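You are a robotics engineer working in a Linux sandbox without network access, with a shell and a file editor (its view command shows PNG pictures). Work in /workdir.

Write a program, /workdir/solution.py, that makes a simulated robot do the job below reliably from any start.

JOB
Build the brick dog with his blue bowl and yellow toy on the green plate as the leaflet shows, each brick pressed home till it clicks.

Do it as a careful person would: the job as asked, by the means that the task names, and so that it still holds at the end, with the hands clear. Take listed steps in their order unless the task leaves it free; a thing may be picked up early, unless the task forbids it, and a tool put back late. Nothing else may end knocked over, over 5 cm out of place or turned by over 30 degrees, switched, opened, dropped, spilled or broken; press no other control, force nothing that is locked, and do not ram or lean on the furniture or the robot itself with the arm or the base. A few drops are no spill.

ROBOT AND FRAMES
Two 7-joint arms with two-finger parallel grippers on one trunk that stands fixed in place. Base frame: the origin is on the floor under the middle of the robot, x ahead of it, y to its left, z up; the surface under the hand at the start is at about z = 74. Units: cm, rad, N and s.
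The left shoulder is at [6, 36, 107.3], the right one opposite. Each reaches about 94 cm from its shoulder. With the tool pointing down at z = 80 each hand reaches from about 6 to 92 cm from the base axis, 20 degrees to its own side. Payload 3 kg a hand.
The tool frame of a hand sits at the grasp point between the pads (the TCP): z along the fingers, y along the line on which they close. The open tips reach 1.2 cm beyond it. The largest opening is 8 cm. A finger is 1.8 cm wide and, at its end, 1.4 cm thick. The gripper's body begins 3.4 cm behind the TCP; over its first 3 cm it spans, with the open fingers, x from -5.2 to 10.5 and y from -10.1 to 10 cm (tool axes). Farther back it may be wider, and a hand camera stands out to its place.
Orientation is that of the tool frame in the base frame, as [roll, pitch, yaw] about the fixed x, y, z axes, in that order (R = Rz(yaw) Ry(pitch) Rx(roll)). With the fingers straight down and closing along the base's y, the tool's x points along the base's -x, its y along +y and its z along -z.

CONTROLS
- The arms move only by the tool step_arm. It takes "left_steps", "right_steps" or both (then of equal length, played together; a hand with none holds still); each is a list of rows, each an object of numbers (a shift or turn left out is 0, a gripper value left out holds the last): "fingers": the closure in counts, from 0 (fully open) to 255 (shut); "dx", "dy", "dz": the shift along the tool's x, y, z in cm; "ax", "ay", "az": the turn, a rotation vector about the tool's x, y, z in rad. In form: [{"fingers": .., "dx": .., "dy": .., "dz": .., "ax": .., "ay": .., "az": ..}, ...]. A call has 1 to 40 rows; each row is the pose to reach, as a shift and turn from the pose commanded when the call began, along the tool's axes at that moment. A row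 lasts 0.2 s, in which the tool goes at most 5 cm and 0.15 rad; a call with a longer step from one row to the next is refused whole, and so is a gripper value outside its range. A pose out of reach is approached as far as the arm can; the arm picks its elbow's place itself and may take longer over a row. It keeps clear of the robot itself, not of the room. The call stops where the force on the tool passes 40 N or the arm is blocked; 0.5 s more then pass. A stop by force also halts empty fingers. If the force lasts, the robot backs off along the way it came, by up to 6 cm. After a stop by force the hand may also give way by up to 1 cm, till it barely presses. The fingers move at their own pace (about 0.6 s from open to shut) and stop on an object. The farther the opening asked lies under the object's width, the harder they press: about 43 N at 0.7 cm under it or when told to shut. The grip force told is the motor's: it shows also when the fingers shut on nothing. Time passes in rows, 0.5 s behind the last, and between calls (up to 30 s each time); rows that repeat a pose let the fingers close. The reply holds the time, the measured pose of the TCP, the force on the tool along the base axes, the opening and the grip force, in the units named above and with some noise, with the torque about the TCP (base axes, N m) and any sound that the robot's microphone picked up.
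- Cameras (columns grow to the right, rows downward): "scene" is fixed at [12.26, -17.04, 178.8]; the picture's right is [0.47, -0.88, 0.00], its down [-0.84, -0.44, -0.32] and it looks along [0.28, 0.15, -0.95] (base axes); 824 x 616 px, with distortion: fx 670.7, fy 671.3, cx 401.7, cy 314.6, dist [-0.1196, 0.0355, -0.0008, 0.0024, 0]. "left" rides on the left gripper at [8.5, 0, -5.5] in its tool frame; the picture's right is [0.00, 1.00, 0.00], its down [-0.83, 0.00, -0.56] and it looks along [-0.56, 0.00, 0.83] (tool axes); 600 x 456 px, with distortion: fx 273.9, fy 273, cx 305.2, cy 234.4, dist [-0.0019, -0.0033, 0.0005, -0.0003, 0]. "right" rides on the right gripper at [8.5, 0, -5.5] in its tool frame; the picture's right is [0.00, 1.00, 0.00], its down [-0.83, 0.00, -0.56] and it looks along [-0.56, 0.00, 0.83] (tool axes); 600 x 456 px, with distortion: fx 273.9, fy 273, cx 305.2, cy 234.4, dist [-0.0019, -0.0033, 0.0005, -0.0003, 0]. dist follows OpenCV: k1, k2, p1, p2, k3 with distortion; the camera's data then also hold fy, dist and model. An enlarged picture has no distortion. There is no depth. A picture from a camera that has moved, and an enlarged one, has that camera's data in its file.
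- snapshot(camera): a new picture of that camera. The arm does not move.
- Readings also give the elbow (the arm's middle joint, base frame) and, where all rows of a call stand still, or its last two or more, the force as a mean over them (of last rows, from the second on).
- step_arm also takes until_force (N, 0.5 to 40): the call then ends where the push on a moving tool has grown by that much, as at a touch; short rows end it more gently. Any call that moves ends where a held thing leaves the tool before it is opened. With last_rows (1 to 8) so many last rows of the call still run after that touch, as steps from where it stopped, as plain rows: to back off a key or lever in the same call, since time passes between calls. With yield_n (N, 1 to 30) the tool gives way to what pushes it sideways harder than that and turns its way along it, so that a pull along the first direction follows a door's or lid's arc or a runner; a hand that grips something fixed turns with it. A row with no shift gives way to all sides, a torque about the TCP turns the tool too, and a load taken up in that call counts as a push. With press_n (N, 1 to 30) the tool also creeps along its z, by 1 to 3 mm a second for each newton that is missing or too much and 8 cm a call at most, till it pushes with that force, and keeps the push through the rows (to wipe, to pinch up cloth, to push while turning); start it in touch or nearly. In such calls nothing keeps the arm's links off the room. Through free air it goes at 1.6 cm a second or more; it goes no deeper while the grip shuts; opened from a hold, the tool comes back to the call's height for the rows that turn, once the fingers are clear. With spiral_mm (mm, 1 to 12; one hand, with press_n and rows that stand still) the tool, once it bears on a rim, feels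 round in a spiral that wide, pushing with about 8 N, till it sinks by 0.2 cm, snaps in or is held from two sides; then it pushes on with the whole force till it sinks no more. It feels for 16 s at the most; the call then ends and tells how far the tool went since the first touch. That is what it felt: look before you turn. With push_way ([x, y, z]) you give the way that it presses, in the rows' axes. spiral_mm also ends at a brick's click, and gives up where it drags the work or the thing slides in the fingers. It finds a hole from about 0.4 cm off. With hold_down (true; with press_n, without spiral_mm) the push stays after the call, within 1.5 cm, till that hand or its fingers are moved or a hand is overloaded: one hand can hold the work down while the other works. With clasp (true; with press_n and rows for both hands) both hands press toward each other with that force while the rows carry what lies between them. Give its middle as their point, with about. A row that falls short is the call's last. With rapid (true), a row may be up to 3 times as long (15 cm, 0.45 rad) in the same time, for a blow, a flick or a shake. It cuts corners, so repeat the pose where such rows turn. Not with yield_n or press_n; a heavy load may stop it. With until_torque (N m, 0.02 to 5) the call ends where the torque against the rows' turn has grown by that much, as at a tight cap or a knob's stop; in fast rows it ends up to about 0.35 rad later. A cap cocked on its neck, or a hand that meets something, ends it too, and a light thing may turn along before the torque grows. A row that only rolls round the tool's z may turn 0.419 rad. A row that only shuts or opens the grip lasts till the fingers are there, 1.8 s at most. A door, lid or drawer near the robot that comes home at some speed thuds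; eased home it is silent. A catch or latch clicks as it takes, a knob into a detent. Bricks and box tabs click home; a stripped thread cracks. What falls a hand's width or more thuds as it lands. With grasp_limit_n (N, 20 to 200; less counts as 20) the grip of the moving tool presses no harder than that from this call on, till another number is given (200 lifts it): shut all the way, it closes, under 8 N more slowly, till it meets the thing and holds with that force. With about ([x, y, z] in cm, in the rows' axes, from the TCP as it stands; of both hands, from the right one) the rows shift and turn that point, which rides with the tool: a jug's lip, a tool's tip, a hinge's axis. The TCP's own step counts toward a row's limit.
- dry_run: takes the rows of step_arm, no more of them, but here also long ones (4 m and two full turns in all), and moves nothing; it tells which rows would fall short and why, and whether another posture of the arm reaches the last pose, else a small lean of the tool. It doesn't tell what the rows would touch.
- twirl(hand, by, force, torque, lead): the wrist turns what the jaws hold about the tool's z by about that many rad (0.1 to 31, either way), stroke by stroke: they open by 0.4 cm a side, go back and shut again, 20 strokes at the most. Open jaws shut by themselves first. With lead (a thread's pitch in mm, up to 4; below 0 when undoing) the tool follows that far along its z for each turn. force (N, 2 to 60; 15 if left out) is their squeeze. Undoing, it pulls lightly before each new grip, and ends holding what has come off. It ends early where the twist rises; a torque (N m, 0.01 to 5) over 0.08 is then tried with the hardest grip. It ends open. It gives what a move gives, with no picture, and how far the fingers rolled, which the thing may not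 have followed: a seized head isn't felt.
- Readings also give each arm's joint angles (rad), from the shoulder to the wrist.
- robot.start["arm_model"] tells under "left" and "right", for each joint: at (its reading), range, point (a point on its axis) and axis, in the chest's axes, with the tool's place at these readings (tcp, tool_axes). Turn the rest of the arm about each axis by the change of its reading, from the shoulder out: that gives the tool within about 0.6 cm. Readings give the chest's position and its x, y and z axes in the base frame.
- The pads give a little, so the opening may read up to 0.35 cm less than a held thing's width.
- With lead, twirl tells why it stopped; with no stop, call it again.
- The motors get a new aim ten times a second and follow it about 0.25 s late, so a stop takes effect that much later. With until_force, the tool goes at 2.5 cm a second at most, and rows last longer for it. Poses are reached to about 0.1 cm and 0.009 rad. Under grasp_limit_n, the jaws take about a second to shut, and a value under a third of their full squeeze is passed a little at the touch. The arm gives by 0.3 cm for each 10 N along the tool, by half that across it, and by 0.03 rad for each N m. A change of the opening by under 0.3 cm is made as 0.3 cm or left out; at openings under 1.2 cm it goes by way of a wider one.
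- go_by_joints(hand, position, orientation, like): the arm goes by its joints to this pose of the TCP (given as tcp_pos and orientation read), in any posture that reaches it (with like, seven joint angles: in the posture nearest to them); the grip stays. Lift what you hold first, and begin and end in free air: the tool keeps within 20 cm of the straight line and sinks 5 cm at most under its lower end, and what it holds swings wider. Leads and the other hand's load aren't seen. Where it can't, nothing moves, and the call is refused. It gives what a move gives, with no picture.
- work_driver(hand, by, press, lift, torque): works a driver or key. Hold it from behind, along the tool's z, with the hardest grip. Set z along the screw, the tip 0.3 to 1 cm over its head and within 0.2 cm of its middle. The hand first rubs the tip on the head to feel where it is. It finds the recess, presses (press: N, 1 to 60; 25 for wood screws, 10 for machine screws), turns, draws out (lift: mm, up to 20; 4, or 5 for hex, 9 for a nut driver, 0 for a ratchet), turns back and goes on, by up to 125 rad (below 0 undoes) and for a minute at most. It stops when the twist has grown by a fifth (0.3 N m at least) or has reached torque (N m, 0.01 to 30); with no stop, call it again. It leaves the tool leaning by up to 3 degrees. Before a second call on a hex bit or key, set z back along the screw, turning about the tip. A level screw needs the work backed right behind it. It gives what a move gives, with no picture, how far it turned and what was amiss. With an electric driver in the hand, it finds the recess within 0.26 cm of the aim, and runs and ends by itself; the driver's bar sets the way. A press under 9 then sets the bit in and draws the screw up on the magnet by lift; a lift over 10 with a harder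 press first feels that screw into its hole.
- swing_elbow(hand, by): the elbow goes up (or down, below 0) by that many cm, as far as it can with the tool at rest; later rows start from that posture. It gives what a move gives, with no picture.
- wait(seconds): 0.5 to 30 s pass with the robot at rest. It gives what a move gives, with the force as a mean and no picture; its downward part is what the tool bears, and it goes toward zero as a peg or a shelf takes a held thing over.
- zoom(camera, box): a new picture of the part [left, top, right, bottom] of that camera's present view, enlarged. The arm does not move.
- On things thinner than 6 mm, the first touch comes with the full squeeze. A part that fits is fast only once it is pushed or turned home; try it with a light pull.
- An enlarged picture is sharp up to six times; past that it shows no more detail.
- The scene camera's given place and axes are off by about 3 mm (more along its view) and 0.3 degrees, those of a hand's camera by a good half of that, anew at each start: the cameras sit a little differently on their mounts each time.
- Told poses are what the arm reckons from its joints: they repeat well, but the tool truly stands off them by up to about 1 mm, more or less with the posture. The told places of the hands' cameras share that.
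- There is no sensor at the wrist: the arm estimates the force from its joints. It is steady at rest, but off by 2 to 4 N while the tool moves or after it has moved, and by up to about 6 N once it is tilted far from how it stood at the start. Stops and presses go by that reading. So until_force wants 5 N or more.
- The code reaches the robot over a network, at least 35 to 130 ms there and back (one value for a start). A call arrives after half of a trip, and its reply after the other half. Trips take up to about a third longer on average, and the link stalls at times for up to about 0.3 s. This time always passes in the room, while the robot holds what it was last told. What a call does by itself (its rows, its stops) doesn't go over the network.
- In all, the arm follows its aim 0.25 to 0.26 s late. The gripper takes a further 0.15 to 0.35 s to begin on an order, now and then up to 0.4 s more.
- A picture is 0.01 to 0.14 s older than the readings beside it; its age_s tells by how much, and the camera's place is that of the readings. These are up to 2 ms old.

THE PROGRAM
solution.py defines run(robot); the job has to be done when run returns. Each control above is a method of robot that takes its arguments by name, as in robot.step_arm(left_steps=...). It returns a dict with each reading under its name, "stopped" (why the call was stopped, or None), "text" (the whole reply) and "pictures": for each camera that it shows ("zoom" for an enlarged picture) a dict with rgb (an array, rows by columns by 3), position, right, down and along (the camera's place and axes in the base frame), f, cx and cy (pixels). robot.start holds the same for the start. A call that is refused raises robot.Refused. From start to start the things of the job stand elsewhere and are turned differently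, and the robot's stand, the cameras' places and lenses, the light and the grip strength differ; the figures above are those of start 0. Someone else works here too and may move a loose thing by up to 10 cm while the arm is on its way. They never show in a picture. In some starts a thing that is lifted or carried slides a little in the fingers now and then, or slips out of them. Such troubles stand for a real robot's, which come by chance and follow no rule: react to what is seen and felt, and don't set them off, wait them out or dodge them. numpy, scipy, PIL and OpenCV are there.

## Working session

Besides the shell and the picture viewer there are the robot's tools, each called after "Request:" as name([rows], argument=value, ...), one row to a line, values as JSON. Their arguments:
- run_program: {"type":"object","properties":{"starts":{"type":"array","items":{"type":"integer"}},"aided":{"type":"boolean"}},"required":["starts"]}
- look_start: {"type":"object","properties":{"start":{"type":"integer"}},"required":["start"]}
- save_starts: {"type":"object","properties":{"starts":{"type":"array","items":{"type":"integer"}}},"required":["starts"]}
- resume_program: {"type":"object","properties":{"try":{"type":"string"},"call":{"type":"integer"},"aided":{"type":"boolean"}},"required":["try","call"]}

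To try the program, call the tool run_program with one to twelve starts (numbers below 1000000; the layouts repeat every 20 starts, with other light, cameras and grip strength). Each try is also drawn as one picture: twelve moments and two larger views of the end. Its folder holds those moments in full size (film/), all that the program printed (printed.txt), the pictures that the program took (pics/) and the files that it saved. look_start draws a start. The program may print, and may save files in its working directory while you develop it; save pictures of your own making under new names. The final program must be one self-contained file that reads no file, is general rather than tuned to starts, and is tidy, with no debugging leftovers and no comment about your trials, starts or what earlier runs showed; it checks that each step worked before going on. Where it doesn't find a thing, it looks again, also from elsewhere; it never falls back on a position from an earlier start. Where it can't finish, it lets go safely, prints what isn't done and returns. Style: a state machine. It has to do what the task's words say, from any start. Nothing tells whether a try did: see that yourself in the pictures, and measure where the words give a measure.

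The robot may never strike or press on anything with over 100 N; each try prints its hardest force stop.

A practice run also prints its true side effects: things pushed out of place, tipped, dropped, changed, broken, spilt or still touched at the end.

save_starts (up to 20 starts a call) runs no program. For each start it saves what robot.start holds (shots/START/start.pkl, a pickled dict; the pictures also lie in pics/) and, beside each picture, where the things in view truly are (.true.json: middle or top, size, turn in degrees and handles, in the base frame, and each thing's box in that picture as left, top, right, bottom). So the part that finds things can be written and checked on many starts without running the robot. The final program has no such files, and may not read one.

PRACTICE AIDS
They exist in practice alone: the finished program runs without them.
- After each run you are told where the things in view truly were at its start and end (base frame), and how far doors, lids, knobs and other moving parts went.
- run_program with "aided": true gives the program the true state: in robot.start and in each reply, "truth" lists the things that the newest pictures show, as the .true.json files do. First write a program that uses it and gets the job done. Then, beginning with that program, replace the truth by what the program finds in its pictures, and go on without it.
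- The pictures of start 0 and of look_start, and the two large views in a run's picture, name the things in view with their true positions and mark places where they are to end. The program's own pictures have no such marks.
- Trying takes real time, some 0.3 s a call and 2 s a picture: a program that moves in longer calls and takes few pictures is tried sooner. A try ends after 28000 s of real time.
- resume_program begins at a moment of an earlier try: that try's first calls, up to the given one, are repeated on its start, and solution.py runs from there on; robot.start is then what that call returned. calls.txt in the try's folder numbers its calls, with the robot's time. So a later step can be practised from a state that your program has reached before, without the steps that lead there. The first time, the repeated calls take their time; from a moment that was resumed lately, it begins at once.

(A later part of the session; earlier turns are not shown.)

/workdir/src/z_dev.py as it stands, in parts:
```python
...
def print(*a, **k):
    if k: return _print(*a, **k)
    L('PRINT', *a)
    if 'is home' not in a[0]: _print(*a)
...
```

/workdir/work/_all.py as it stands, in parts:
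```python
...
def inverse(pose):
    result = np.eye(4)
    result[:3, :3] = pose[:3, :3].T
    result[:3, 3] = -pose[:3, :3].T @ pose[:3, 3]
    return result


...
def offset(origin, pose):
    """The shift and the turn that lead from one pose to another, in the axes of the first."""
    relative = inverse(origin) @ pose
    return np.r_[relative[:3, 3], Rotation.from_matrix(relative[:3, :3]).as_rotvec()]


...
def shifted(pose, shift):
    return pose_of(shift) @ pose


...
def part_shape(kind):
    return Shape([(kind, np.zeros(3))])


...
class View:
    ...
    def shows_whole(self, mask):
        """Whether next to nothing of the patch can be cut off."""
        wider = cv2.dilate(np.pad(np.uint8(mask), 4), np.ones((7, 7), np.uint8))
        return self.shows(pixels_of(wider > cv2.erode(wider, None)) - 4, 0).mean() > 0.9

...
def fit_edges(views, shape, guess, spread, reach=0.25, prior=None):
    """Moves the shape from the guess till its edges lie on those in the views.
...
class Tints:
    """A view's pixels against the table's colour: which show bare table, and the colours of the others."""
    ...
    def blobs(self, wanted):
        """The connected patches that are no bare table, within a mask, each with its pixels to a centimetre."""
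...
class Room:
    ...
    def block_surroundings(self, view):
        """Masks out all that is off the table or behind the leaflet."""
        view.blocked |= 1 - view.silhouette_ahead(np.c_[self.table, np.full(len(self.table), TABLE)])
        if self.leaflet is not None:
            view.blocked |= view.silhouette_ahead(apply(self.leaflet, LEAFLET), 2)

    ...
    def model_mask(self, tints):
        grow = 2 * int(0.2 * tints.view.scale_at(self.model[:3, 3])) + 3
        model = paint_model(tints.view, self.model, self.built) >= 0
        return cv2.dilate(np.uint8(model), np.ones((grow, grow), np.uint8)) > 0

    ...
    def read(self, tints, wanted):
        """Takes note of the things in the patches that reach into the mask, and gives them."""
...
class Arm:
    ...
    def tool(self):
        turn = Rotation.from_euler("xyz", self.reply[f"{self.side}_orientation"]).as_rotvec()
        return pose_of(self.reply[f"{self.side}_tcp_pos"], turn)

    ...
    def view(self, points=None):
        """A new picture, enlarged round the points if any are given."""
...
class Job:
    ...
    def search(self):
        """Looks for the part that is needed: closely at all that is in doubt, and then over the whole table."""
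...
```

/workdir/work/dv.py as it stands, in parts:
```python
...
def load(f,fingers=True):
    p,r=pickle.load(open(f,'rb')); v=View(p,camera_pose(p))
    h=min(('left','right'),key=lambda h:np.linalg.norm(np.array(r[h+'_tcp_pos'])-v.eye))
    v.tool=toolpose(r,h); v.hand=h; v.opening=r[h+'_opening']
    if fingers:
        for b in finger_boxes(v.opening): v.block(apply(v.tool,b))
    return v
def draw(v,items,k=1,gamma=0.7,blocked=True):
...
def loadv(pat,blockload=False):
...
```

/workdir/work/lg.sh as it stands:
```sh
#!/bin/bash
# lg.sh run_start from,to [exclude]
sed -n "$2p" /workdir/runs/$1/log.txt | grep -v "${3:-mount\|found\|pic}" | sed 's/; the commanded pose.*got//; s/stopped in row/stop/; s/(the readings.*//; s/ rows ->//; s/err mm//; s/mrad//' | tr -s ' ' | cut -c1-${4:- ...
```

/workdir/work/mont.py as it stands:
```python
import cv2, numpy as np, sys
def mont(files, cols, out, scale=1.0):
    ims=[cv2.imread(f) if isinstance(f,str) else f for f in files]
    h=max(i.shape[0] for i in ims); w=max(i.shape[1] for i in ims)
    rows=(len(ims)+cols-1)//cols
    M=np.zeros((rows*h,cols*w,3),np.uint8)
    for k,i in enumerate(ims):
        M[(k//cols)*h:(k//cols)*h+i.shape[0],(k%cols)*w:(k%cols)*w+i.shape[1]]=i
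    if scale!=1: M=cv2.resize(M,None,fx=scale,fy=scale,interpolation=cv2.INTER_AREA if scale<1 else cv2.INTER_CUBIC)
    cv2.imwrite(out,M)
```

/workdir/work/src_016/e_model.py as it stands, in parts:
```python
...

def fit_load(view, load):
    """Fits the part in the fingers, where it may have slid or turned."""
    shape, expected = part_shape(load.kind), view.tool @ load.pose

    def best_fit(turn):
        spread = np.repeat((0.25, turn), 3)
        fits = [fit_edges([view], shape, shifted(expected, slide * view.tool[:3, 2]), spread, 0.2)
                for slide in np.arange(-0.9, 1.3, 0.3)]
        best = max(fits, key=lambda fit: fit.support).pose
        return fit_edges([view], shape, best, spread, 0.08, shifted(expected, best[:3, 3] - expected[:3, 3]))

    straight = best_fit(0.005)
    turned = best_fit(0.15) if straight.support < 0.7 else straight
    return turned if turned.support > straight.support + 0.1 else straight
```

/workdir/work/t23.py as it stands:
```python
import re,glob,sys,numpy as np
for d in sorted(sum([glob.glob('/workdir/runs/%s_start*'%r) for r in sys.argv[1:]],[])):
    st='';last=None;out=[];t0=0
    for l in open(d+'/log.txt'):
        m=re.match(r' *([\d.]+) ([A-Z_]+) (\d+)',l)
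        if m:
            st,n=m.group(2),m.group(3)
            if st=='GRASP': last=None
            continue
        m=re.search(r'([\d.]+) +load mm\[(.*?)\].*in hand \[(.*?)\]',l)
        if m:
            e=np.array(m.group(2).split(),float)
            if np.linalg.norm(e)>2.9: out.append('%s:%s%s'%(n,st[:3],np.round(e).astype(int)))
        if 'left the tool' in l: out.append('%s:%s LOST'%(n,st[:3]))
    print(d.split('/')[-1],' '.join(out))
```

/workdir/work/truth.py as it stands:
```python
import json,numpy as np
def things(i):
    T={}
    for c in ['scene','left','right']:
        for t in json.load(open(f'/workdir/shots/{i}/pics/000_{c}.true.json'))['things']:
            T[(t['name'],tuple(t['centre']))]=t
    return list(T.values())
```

```bash
cd /workdir
python - <<'EOF'
import glob,re,collections,numpy as np
d=collections.defaultdict(list)
for f in sorted(glob.glob('/workdir/runs/01[46]_*/log.txt')):
    for l in open(f):
        w=l.split()
        if len(w)>2 and w[1].isupper() and w[1]!='PRINT' and len(w[1])>3: st=w[1];k=' '.join(w[3:])
        if len(w)>2 and w[1]=='pic': pic=w[2]
        if len(w)>2 and w[1]=='load':
            s=float(re.search(r'sup (\S+)',l).group(1)); d[k].append(s)
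            if s<.66: print(f.split('/')[-2],pic,k,s,l.split('in hand')[1].strip())
for k,v in d.items(): print(k,len(v),np.percentile(v,[0,5,50]).round(2))
EOF
```

```text
016_start16 v108_9_ALIGN_z black 2x2 plate 0.61 [-0.02  0.01  1.34]
016_start18 v033_0_GRASP_z white 2x2 brick 0.54 [ 0.13 -0.08  1.55]
016_start6 v074_1_GRASP_z white 2x2 brick 0.52 [0.02 0.1  1.84]
016_start8 v085_6_GRASP_z brown 2x4 brick 0.51 [-0.03  0.05  1.92]
016_start8 v087_6_ALIGN_z brown 2x4 brick 0.53 [-0.03  0.07  1.92]
016_start8 v088_6_ALIGN_z brown 2x4 brick 0.52 [0.02 0.07 1.89]
016_start8 v090_6_RESEAT_z brown 2x4 brick 0.51 [-0.02  0.07  1.91]
016_start8 v092_6_RESEAT_z brown 2x4 brick 0.5 [-0.08  0.09  1.92]
white 2x2 brick 190 [0.52 0.84 0.9 ]
yellow 2x2 brick 96 [0.85 0.87 0.91]
blue 2x2 brick 99 [0.82 0.86 0.9 ]
orange 2x2 plate 58 [0.84 0.87 0.92]
brown 2x8 plate 69 [0.8  0.83 0.89]
brown 2x4 brick 77 [0.5  0.53 0.89]
brown 2x2 brick 112 [0.76 0.79 0.88]
black 2x2 plate 58 [0.61 0.7  0.82]
red 2x2 plate 60 [0.86 0.88 0.91]
brown 1x2 brick 58 [0.79 0.82 0.88]
beige 2x3 brick 54 [0.84 0.86 0.91]
white 1x2 plate 59 [0.83 0.85 0.89]
black 1x2 plate 99 [0.72 0.78 0.83]
black 1x2 brick 59 [0.67 0.7  0.83]
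```

```bash
cd /workdir && python - <<'EOF'
import re
p='src/e_model.py';s=open(p).read()
a=s.index('def fit_load')
s=s[:a]+'''def fit_load(view, load):
    """Fits the part in the fingers, where it may have slid or turned."""
    shape, expected = part_shape(load.kind), view.tool @ load.pose

    def best_fit(turn, sideways):
        spread = np.repeat((0.25, turn), 3)
        fits = [fit_edges([view], shape, shifted(expected, view.tool[:3, :3] @ (0, side, slide)), spread, 0.2)
                for slide in np.arange(-0.9, 1.3, 0.3) for side in sideways]
        best = max(fits, key=lambda fit: fit.support).pose
        return fit_edges([view], shape, best, spread, 0.08, shifted(expected, best[:3, 3] - expected[:3, 3]))

    fit = best_fit(0.005, (0,))
    for turn, sideways, margin in ((0.005, (-0.25, 0.25), 0.0), (0.15, (0,), 0.1)):
        if fit.support < 0.72:
            other = best_fit(turn, sideways)
            fit = other if other.support > fit.support + margin else fit
    return fit

'''
open(p,'w').write(s)
EOF
cd work && cat > t26.py <<'EOF'
from dv import *
import time
ims=[]
for p in sys.argv[1:]:
    v=loadv(p);t=time.time()
    f=fit_load(v,v.load);print(p,'%.2f'%f.support,offset(v.tool@v.load.pose,f.pose),(inverse(v.tool)@f.pose)[:3,3],'%.1fs'%(time.time()-t))
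    ims.append(draw(v,[(part_shape(v.load.kind),f.pose)],blocked=False,gamma=.55))
mont(ims,2,'/workdir/work/m0.png',1)
EOF
python t26.py 016_start16/v108 016_start18/v033 016_start6/v074 016_start8/v085
```

```text
016_start16/v108 0.59 [-0.027 -0.002  0.02   0.    -0.     0.   ] [0.008 0.014 1.322] 0.3s
016_start18/v033 0.92 [-0.108 -0.266  0.272  0.001  0.    -0.001] [ 0.108 -0.266  1.578] 0.2s
016_start6/v074 0.90 [-0.03   0.289  0.016  0.    -0.     0.   ] [0.03  0.289 1.834] 0.2s
016_start8/v085 0.93 [-0.023 -0.252 -0.062  0.001 -0.001 -0.001] [-0.023  0.252  1.912] 0.3s
```

View /workdir/work/m0.png

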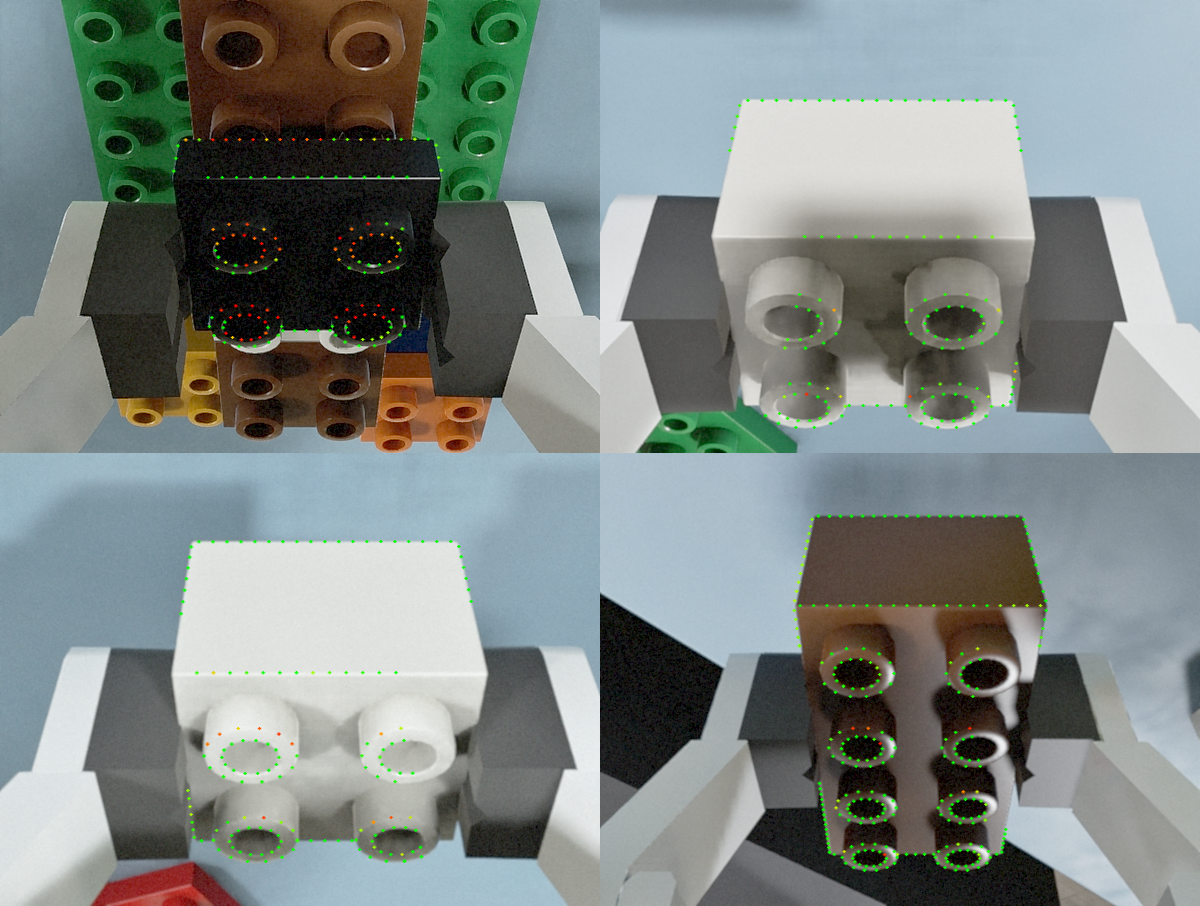

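```bash
cd /workdir && python - <<'EOF'
import glob,re
for f in sorted(glob.glob('/workdir/runs/01[0-6]_*/log.txt')):
    L=open(f).read().split('\n');last=None
    for i,l in enumerate(L):
        w=l.split()
        if len(w)>2 and w[1].isupper() and w[1]!='PRINT' and len(w[1])>3: st=' '.join(w[1:])
        if 'left the tool' in l:
            m=re.search(r'(\d+) rows -> (\[.*?\]).*err mm(\[.*?\])',l);row=re.search(r'in row (\d+)',l)
            nxt=[x.split('+')[1].strip() for x in L[i:i+12] if '    + ' in x][:1]
            print(f.split('/')[-2],w[0],st,'row',row.group(1),'/',m.group(1),re.sub(' +',' ',m.group(2)),re.sub(' +',' ',m.group(3)),nxt)
EOF
python work/t23.py 016 | tail -25
```

```text
010_start1 297.2 CARRY 10 red 2x2 plate row 4 / 12 [ 38.45 -23.4 86.36] [ 48.3 -265.3 70.3] ['red 2x2 plate [43.36 -56.45 73.99 y51.0] 0.93']
010_start1 401.2 CARRY 13 white 1x2 plate row 5 / 11 [ 48.65 -20.03 88.35] [ 46.4 -150.5 87.6] ['white 1x2 plate [49.31 -41.13 74.00 y74.2] 0.95']
014_start17 288.4 CARRY 6 brown 2x4 brick row 7 / 12 [ 46.09 -17.61 84.97] [-11.8 66.6 45.4] ['brown 2x4 brick [48.05 -8.38 73.97 y48.0] 0.91']
014_start2 425.1 CARRY 14 black 1x2 plate row 3 / 14 [ 40.85 -25.29 89.06] [-254.2 323.2 96.4] ['black 1x2 plate [39.70 22.43 74.00 y21.5] 0.92']
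014_start7 321.8 CARRY 10 red 2x2 plate row 6 / 13 [60.65 -7.31 86.53] [ 106. -192.7 72.6] ['red 2x2 plate [49.90 -33.06 73.97 y14.9] 0.92']
016_start11 103.0 CARRY 2 yellow 2x2 brick row 7 / 12 [ 50.12 -33.71 82.44] [ 75.8 149.3 24.9] ['yellow 2x2 brick [36.37 -12.97 73.93 y20.8] 0.92']
016_start11 348.1 GRASP 9 black 2x2 plate row 4 / 4 [31.57 6.19 79.34] [ 0.5 -0.2 -0.5] ['black 2x2 plate [31.53 6.17 73.99 y8.9] 0.84']
016_start11 394.9 CARRY 10 red 2x2 plate row 5 / 6 [ 44.99 -30.86 86.45] [-11.6 -25.6 17.4] ['red 2x2 plate [48.98 -36.93 74.01 y6.1] 0.94']
016_start15 187.1 CARRY 5 brown 2x8 plate row 6 / 10 [ 40.02 -19.18 84.01] [ 72.3 -86.5 46.6] ['brown 2x8 plate [50.15 -31.64 73.95 y74.0] 0.82']
016_start6 47.5 ALIGN 0 white 2x2 brick row 4 / 4 [ 40.96 -14.03 79.57] [0.1 0.4 0.2] []
016_start9 490.8 CARRY 16 black 1x2 brick row 9 / 11 [55.79 -0.89 91.43] [ 67. -13.2 40.7] ['black 1x2 brick [55.49 11.98 73.97 y95.5] 0.84']
016_start10 0:GRA[ 1  0 -3]
016_start11 0:GRA[ 2  1 -2] 2:CAR LOST 9:GRA LOST 10:CAR LOST
016_start13 
016_start14 5:ALI[ 0  0 -6]
016_start15 5:CAR LOST
016_start16 
016_start18 0:GRA[-1 -1  3]
016_start19 9:GRA[-1  1  4]
016_start5 
016_start6 0:ALI LOST 3:SET[ 0  0 -4]
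016_start8 
016_start9 3:ALI[ 0  0 -4] 16:CAR LOST
```

```bash
cd /workdir
grep -n "^ *[0-9.]* [A-Z_]\{4,\} \|plan\|dry run\|FALSE" runs/016_start13/log.txt | grep -v PRINT | tr -s ' ' | cut -c1-110 | awk 'NR>0' | sed -n 1,75p
```

```text
1: 0.0 SURVEY 0 white 2x2 brick
67: 30.5 CHOOSE 0 white 2x2 brick
68: 30.5 plan right white 2x2 brick cost 0.4 ready True cpu 0.1
69: 30.5 APPROACH 0 white 2x2 brick
74: 34.5 GRASP 0 white 2x2 brick
82: 43.2 CARRY 0 white 2x2 brick
89: 45.6 ALIGN 0 white 2x2 brick
100: 49.3 PRESS 0 white 2x2 brick
107: 57.7 VERIFY 0 white 2x2 brick
113: 57.7 CHOOSE 1 white 2x2 brick
114: 57.7 plan right white 2x2 brick cost 0.0 ready True cpu 0.0
115: 57.7 APPROACH 1 white 2x2 brick
120: 60.0 GRASP 1 white 2x2 brick
128: 67.3 CARRY 1 white 2x2 brick
134: 69.9 ALIGN 1 white 2x2 brick
145: 73.4 PRESS 1 white 2x2 brick
152: 81.5 VERIFY 1 white 2x2 brick
158: 81.5 CHOOSE 2 yellow 2x2 brick
159: 81.5 plan left yellow 2x2 brick cost 2.1 ready True cpu 0.0
160: 81.5 APPROACH 2 yellow 2x2 brick
166: 89.2 GRASP 2 yellow 2x2 brick
174: 96.5 CARRY 2 yellow 2x2 brick
180: 100.2 ALIGN 2 yellow 2x2 brick
191: 103.7 PRESS 2 yellow 2x2 brick
198: 111.9 VERIFY 2 yellow 2x2 brick
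204: 111.9 CHOOSE 3 blue 2x2 brick
205: 111.9 plan right blue 2x2 brick cost 2.2 ready True cpu 0.0
206: 111.9 APPROACH 3 blue 2x2 brick
212: 120.9 CHOOSE 3 blue 2x2 brick
213: 120.9 SEARCH 3 blue 2x2 brick
219: 122.9 CHOOSE 3 blue 2x2 brick
220: 122.9 plan right blue 2x2 brick cost 0.7 ready True cpu 0.0
221: 122.9 APPROACH 3 blue 2x2 brick
227: 126.2 CHOOSE 3 blue 2x2 brick
228: 126.2 SEARCH 3 blue 2x2 brick
234: 128.4 CHOOSE 3 blue 2x2 brick
235: 128.4 plan right blue 2x2 brick cost 1.0 ready True cpu 0.0
236: 128.4 APPROACH 3 blue 2x2 brick
241: 135.8 CHOOSE 3 blue 2x2 brick
242: 135.8 SEARCH 3 blue 2x2 brick
254: 141.5 SEARCH 3 blue 2x2 brick
261: 144.5 CHOOSE 3 blue 2x2 brick
262: 144.5 plan left blue 2x2 brick cost 4.4 ready True cpu 0.0
263: 144.5 APPROACH 3 blue 2x2 brick
269: 153.9 CHOOSE 3 blue 2x2 brick
270: 153.9 SEARCH 3 blue 2x2 brick
276: 156.2 CHOOSE 3 blue 2x2 brick
277: 156.2 plan left blue 2x2 brick cost 4.8 ready True cpu 0.0
278: 156.2 APPROACH 3 blue 2x2 brick
283: 163.6 CHOOSE 3 blue 2x2 brick
284: 163.6 SEARCH 3 blue 2x2 brick
298: 177.0 SEARCH 3 blue 2x2 brick
303: 180.2 CHOOSE 3 blue 2x2 brick
304: 180.2 plan right blue 2x2 brick cost 12.2 ready False cpu 0.1
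305: 180.2 APPROACH 3 blue 2x2 brick
310: 183.8 CHOOSE 3 blue 2x2 brick
311: 183.8 SEARCH 3 blue 2x2 brick
326: 191.2 SEARCH 3 blue 2x2 brick
331: 194.3 CHOOSE 3 blue 2x2 brick
332: 194.3 plan right blue 2x2 brick cost 12.7 ready False cpu 0.1
333: 194.3 APPROACH 3 blue 2x2 brick
339: 198.8 CHOOSE 3 blue 2x2 brick
340: 198.8 SEARCH 3 blue 2x2 brick
345: 201.1 CHOOSE 3 blue 2x2 brick
346: 201.1 plan right blue 2x2 brick cost 14.0 ready False cpu 0.1
347: 201.1 APPROACH 3 blue 2x2 brick
352: 203.9 GRASP 3 blue 2x2 brick
359: 211.0 CARRY 3 blue 2x2 brick
360: 211.0 SET_DOWN 3 blue 2x2 brick
371: 223.8 CHOOSE 3 blue 2x2 brick
372: 223.8 plan right blue 2x2 brick cost 0.1 ready True cpu 0.1
373: 223.8 APPROACH 3 blue 2x2 brick
378: 225.2 GRASP 3 blue 2x2 brick
386: 232.2 CARRY 3 blue 2x2 brick
392: 236.6 ALIGN 3 blue 2x2 brick
```

```bash
cd /workdir && work/lg.sh 016_start13 206,240 'mount\|found\|model' 110; grep -n "pic" runs/016_start13/log.txt | awk -F: '$1>205 && $1<240' | tr -s ' '; grep -n "lump\|red 2x2" runs/016_start10/log.txt | head -12 | tr -s ' ' | cut -c1-150
```

```text
 111.9 APPROACH 3 blue 2x2 brick
 118.0 l 23 [ 36. 54. 108.] h-0 [-0.2 -0.2 -0.1] [ 2 3 -4] F [0.3, -0.2, -1.1] o 4.08 
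 120.9 r 11 [ 33.17 -37.67 82.85] h-7 [ 0.1 -0.7 -0.6] [2 0 0] F [-0.4, -1.3, -1.2] o 4.75 
 120.9 pic v055_3_APPROACH
 120.9 + lump [5.23 4.73] [38.27 -33.61 74.00 y0.0] 0.00 
 120.9 pic v056_3_APPROACH_z
 120.9 CHOOSE 3 blue 2x2 brick
 120.9 SEARCH 3 blue 2x2 brick
 122.9 r 5 [ 33.15 -37.72 92. ] h-7 [-0.4 0.4 -0. ] [1 0 0] F [-1.0, -1.2, -0.4] o 4.75 
 122.9 pic v057_3_SEARCH
 122.9 pic v058_3_SEARCH_z
 122.9 + blue 2x2 brick [40.26 -31.05 73.95 y26.4] 0.87 
 122.9 + orange 2x2 plate [44.30 -33.66 73.99 y2.9] 0.91 
 122.9 CHOOSE 3 blue 2x2 brick
 122.9 plan right blue 2x2 brick cost 0.7 ready True cpu 0.0
 122.9 APPROACH 3 blue 2x2 brick
 126.2 r 9 [ 40.26 -31.05 82.85] h-64 [0.6 0.2 0.3] [ 5 0 -2] F [0.3, -2.1, -0.2] o 4.75 
 126.2 pic v059_3_APPROACH
 126.2 + lump [ 5.07 38.37] [30.47 -45.00 74.00 y0.0] 0.00 
 126.2 pic v060_3_APPROACH_z
 126.2 + lump [8.14 7.04] [41.27 -31.70 74.00 y0.0] 0.00 
 126.2 CHOOSE 3 blue 2x2 brick
 126.2 SEARCH 3 blue 2x2 brick
 128.4 r 6 [ 40.25 -31.01 92. ] h-64 [-0.3 -0.3 0. ] [ 3 2 -3] F [-0.9, -2.0, -1.3] o 4.75 
 128.4 pic v061_3_SEARCH
 128.4 pic v062_3_SEARCH_z
 128.4 + blue 2x2 brick [40.18 -31.17 73.98 y26.4] 0.84 
 128.4 + orange 2x2 plate [44.28 -33.77 73.98 y2.8] 0.90 
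 128.4 CHOOSE 3 blue 2x2 brick
 128.4 plan right blue 2x2 brick cost 1.0 ready True cpu 0.0
 128.4 APPROACH 3 blue 2x2 brick
 135.8 r 25 [ 40.18 -31.17 82.85] h116 [0.3 0.1 0.2] [-4 0 3] F [1.1, 1.4, -1.0] o 4.75 
 135.8 pic v063_3_APPROACH
 135.8 pic v064_3_APPROACH_z
 135.8 + lump [8.64 6.73] [40.05 -30.64 74.00 y0.0] 0.00 (not added)
209: 120.9 pic v055_3_APPROACH
211: 120.9 pic v056_3_APPROACH_z
215: 122.9 pic v057_3_SEARCH
216: 122.9 pic v058_3_SEARCH_z
223: 126.2 pic v059_3_APPROACH
225: 126.2 pic v060_3_APPROACH_z
230: 128.4 pic v061_3_SEARCH
231: 128.4 pic v062_3_SEARCH_z
238: 135.8 pic v063_3_APPROACH
239: 135.8 pic v064_3_APPROACH_z
40: 11.3 + lump [ 3.57 11.62] [50.00 -24.77 74.00 y0.0] 0.00 
51: 11.3 + lump [5.24 3.41] [66.77 17.62 74.00 y0.0] 0.00 
69: 27.3 things Counter({'white 2x2 brick': 3, 'yellow 2x2 brick': 1, 'blue 2x2 brick': 1, 'beige 2x3 brick': 1, 'orange 2x2 plate': 1, 'brown 2x4 bri
75: 31.1 + lump [ 4.54 16.13] [30.08 -6.37 74.00 y0.0] 0.00 
166: 76.7 + lump [3.26 2.34] [30.75 -8.94 74.00 y0.0] 0.00 
232: 111.9 + lump [6.65 8.91] [38.68 -13.96 74.00 y0.0] 0.00 
246: 121.7 + lump [6.64 8.96] [38.41 -13.06 74.00 y0.0] 0.00 
258: 130.2 + lump [ 4.08 11.16] [29.88 -8.25 74.00 y0.0] 0.00 
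604: 333.0 CHOOSE 10 red 2x2 plate
605: 333.0 SEARCH 10 red 2x2 plate
613: 342.1 SEARCH 10 red 2x2 plate
620: 351.5 + lump [ 4.24 18.61] [30.01 -9.18 74.00 y0.0] 0.00 
```

```bash
cd /workdir/work && grep -n "pic" ../runs/016_start10/log.txt | awk -F: '$1>70 && $1<76 || $1>615 && $1<622' ; cat > t27.py <<'EOF'
from dv import *
PAL=np.uint8([(255,255,255),(40,40,40),(150,200,220),(0,230,255),(0,140,255),(30,60,120),(0,0,255),(255,60,0),(0,160,0),(200,200,150)])
ims=[]
for p in sys.argv[2:]:
    v=loadv(p,True);v.room.block_surroundings(v);t=Tints(v,v.d['tint'])
    im=draw(v,[],blocked=True,gamma=.8);cv2.putText(im,v.name,(4,16),0,.55,(0,255,255),1,cv2.LINE_AA)
    lab=PAL[t.labels];lab[v.blocked>0]=(120,0,120)
    for patch,_ in t.blobs(~v.room.model_mask(t)):
        cv2.drawContours(lab,cv2.findContours(np.uint8(patch),0,1)[0],-1,(0,255,0) if v.shows_whole(patch) else (255,0,255),2)
    ims+=[im,lab]
mont(ims,4,'/workdir/work/m0.png',float(sys.argv[1]))
EOF
python t27.py .62 016_start13/v059 016_start13/v060 016_start13/v063 016_start13/v064
```

```text
74:  31.1     pic v031_0_APPROACH
618: 351.5     pic v134_10_SEARCH
619: 351.5     pic v135_10_SEARCH_z
```

View /workdir/work/m0.png

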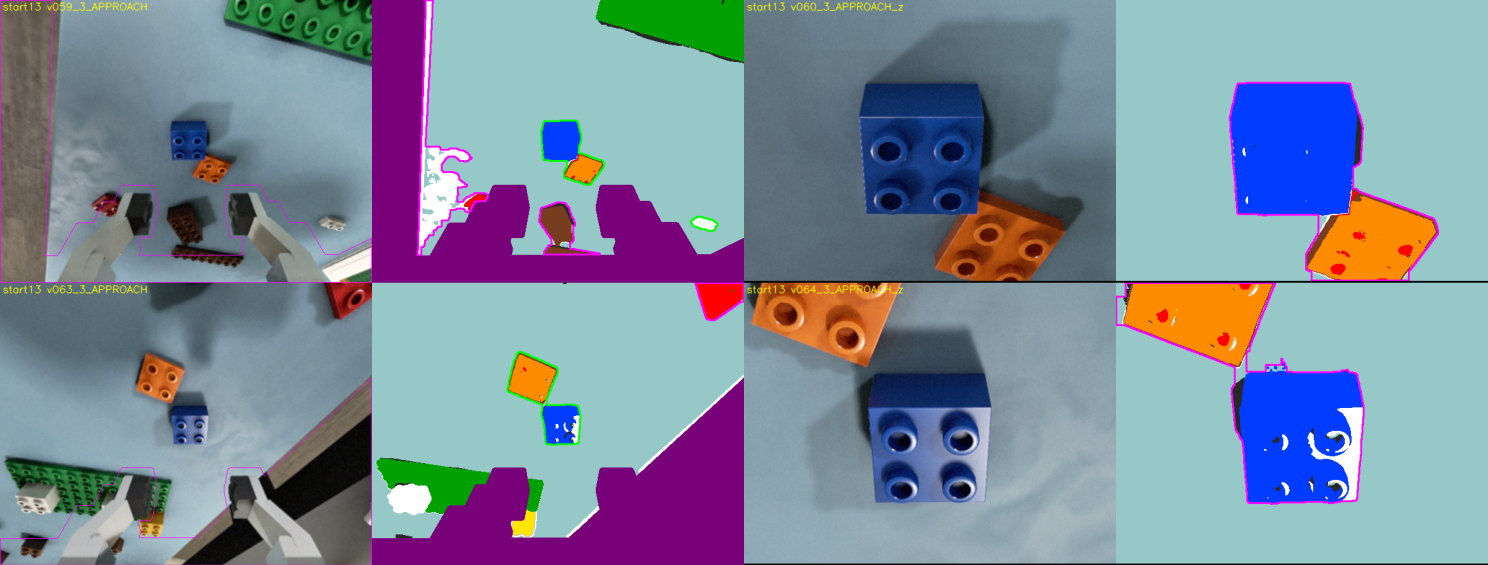

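```bash
cd /workdir/work && python t27.py .62 016_start10/v031 016_start10/v134 016_start10/v135 016_start10/v004; cat t15.py
```

```text
from dv import *
from truth import things
import sys
def tk(t):
    n=t['name']; s=sorted(t['size'][:2]); return (n.split()[0],round(s[0]/1.6),round(s[1]/1.6),t['size'][2]>1.5)
def kk(k): return (k.colour,min(k.along,k.across),max(k.along,k.across),k.height>1)
bad=[];n=0;sc_=[]
runs=sys.argv[1:] or ['010_start1','010_start7','010_start12']
for run in runs:
  T=[t for t in things(int(run.split('start')[1])%20) if t['size'][2]<3 and t['size'][0]<15]
  for f in sorted(glob.glob(f'/workdir/runs/{run}/v*.pkl')):
    if not any(s in f for s in ('APPROACH','SEARCH','SURVEY_z')): continue
    if int(f.split('/')[-1][1:4])>235: continue
    v=loadv(run+'/'+f.split('/')[-1][:4],True); R=v.room
    if R.model is None: continue
    R.block_surroundings(v); t=Tints(v,v.d['tint']); R.things=[]
    if '_z' not in f: continue
    for th in R.read(t,np.ones(t.filled.shape,bool)):
        m=v.silhouette(th.outline)>0
        if th.kind is None and not v.shows_whole(m): continue
        near=[q for q in T if np.hypot(*(np.array(q['centre'][:2])-th.centre[:2]))<1.2]; n+=1
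        if th.kind: sc_.append(th.score)
        if th.kind is None or not th.upright or near and tk(near[0])!=kk(th.kind):
            print(v.name,th.kind and name_of(th.kind),'%.2f'%th.score,th.upright,th.centre[:2].round(0),near and near[0]['name'],'sc %.0f'%v.scale_at(th.centre))
            x,y=v.project(th.centre).astype(int); r=int(4*v.scale_at(th.centre))
            im=cv2.getRectSubPix(draw(v,[]),(2*r,2*r),(int(x),int(y))); im=cv2.resize(im,(200,200)); cv2.putText(im,v.name[5:15],(2,12),0,.45,(0,255,255)); bad.append(im)
print(n,len(bad),np.percentile(sc_,[0,5,50]))
if bad: mont(bad,8,'m0.png',1)Traceback (most recent call last):
  File "/workdir/work/t27.py", line 5, in <module>
    v=loadv(p,True);v.room.block_surroundings(v);t=Tints(v,v.d['tint'])
                    ~~~~~~~~~~~~~~~~~~~~~~~~~^^^
  File "/workdir/work/_all.py", line 835, in block_surroundings
    view.blocked |= 1 - view.silhouette_ahead(np.c_[self.table, np.full(len(self.table), TABLE)])
                                                                        ~~~^^^^^^^^^^^^
TypeError: object of type 'NoneType' has no len()
```

View /workdir/work/m0.png

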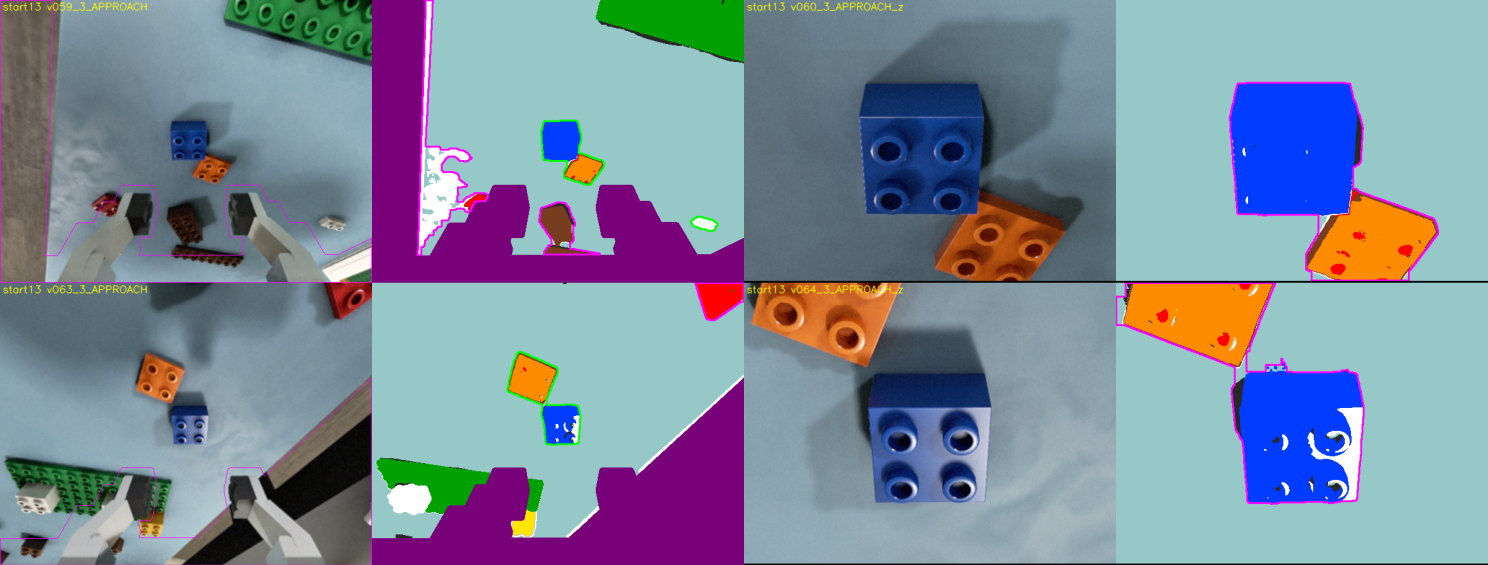

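```bash
cd /workdir/work && ls ../runs/016_start10/*SURVEY.png | xargs -n1 basename | tr '\n' ' '; python t27.py .62 016_start10/v031 016_start10/v134 016_start10/v135 016_start10/$(ls ../runs/016_start10/*SURVEY.png | xargs -n1 basename | sed -n 7p | cut -c1-4)
```

```text
v001_0_SURVEY.png v002_0_SURVEY.png v003_0_SURVEY.png v004_0_SURVEY.png v005_0_SURVEY.png v007_0_SURVEY.png v022_0_SURVEY.png v027_0_SURVEY.png v029_0_SURVEY.png v149_10_SURVEY.png v150_10_SURVEY.png v151_10_SURVEY.png v152_10_SURVEY.png v153_10_SURVEY.png v155_10_SURVEY.png v161_10_SURVEY.png v163_10_SURVEY.png v166_10_SURVEY.png v174_10_SURVEY.png v175_10_SURVEY.png v176_10_SURVEY.png v177_10_SURVEY.png v178_10_SURVEY.png v179_10_SURVEY.png v180_10_SURVEY.png v181_10_SURVEY.png v182_10_SURVEY.png v183_10_SURVEY.png v185_10_SURVEY.png v191_10_SURVEY.png v194_10_SURVEY.png v197_10_SURVEY.png v204_10_SURVEY.png v205_10_SURVEY.png v206_10_SURVEY.png v207_10_SURVEY.png v208_10_SURVEY.png v210_10_SURVEY.png v216_10_SURVEY.png v218_10_SURVEY.png v221_10_SURVEY.png 
```

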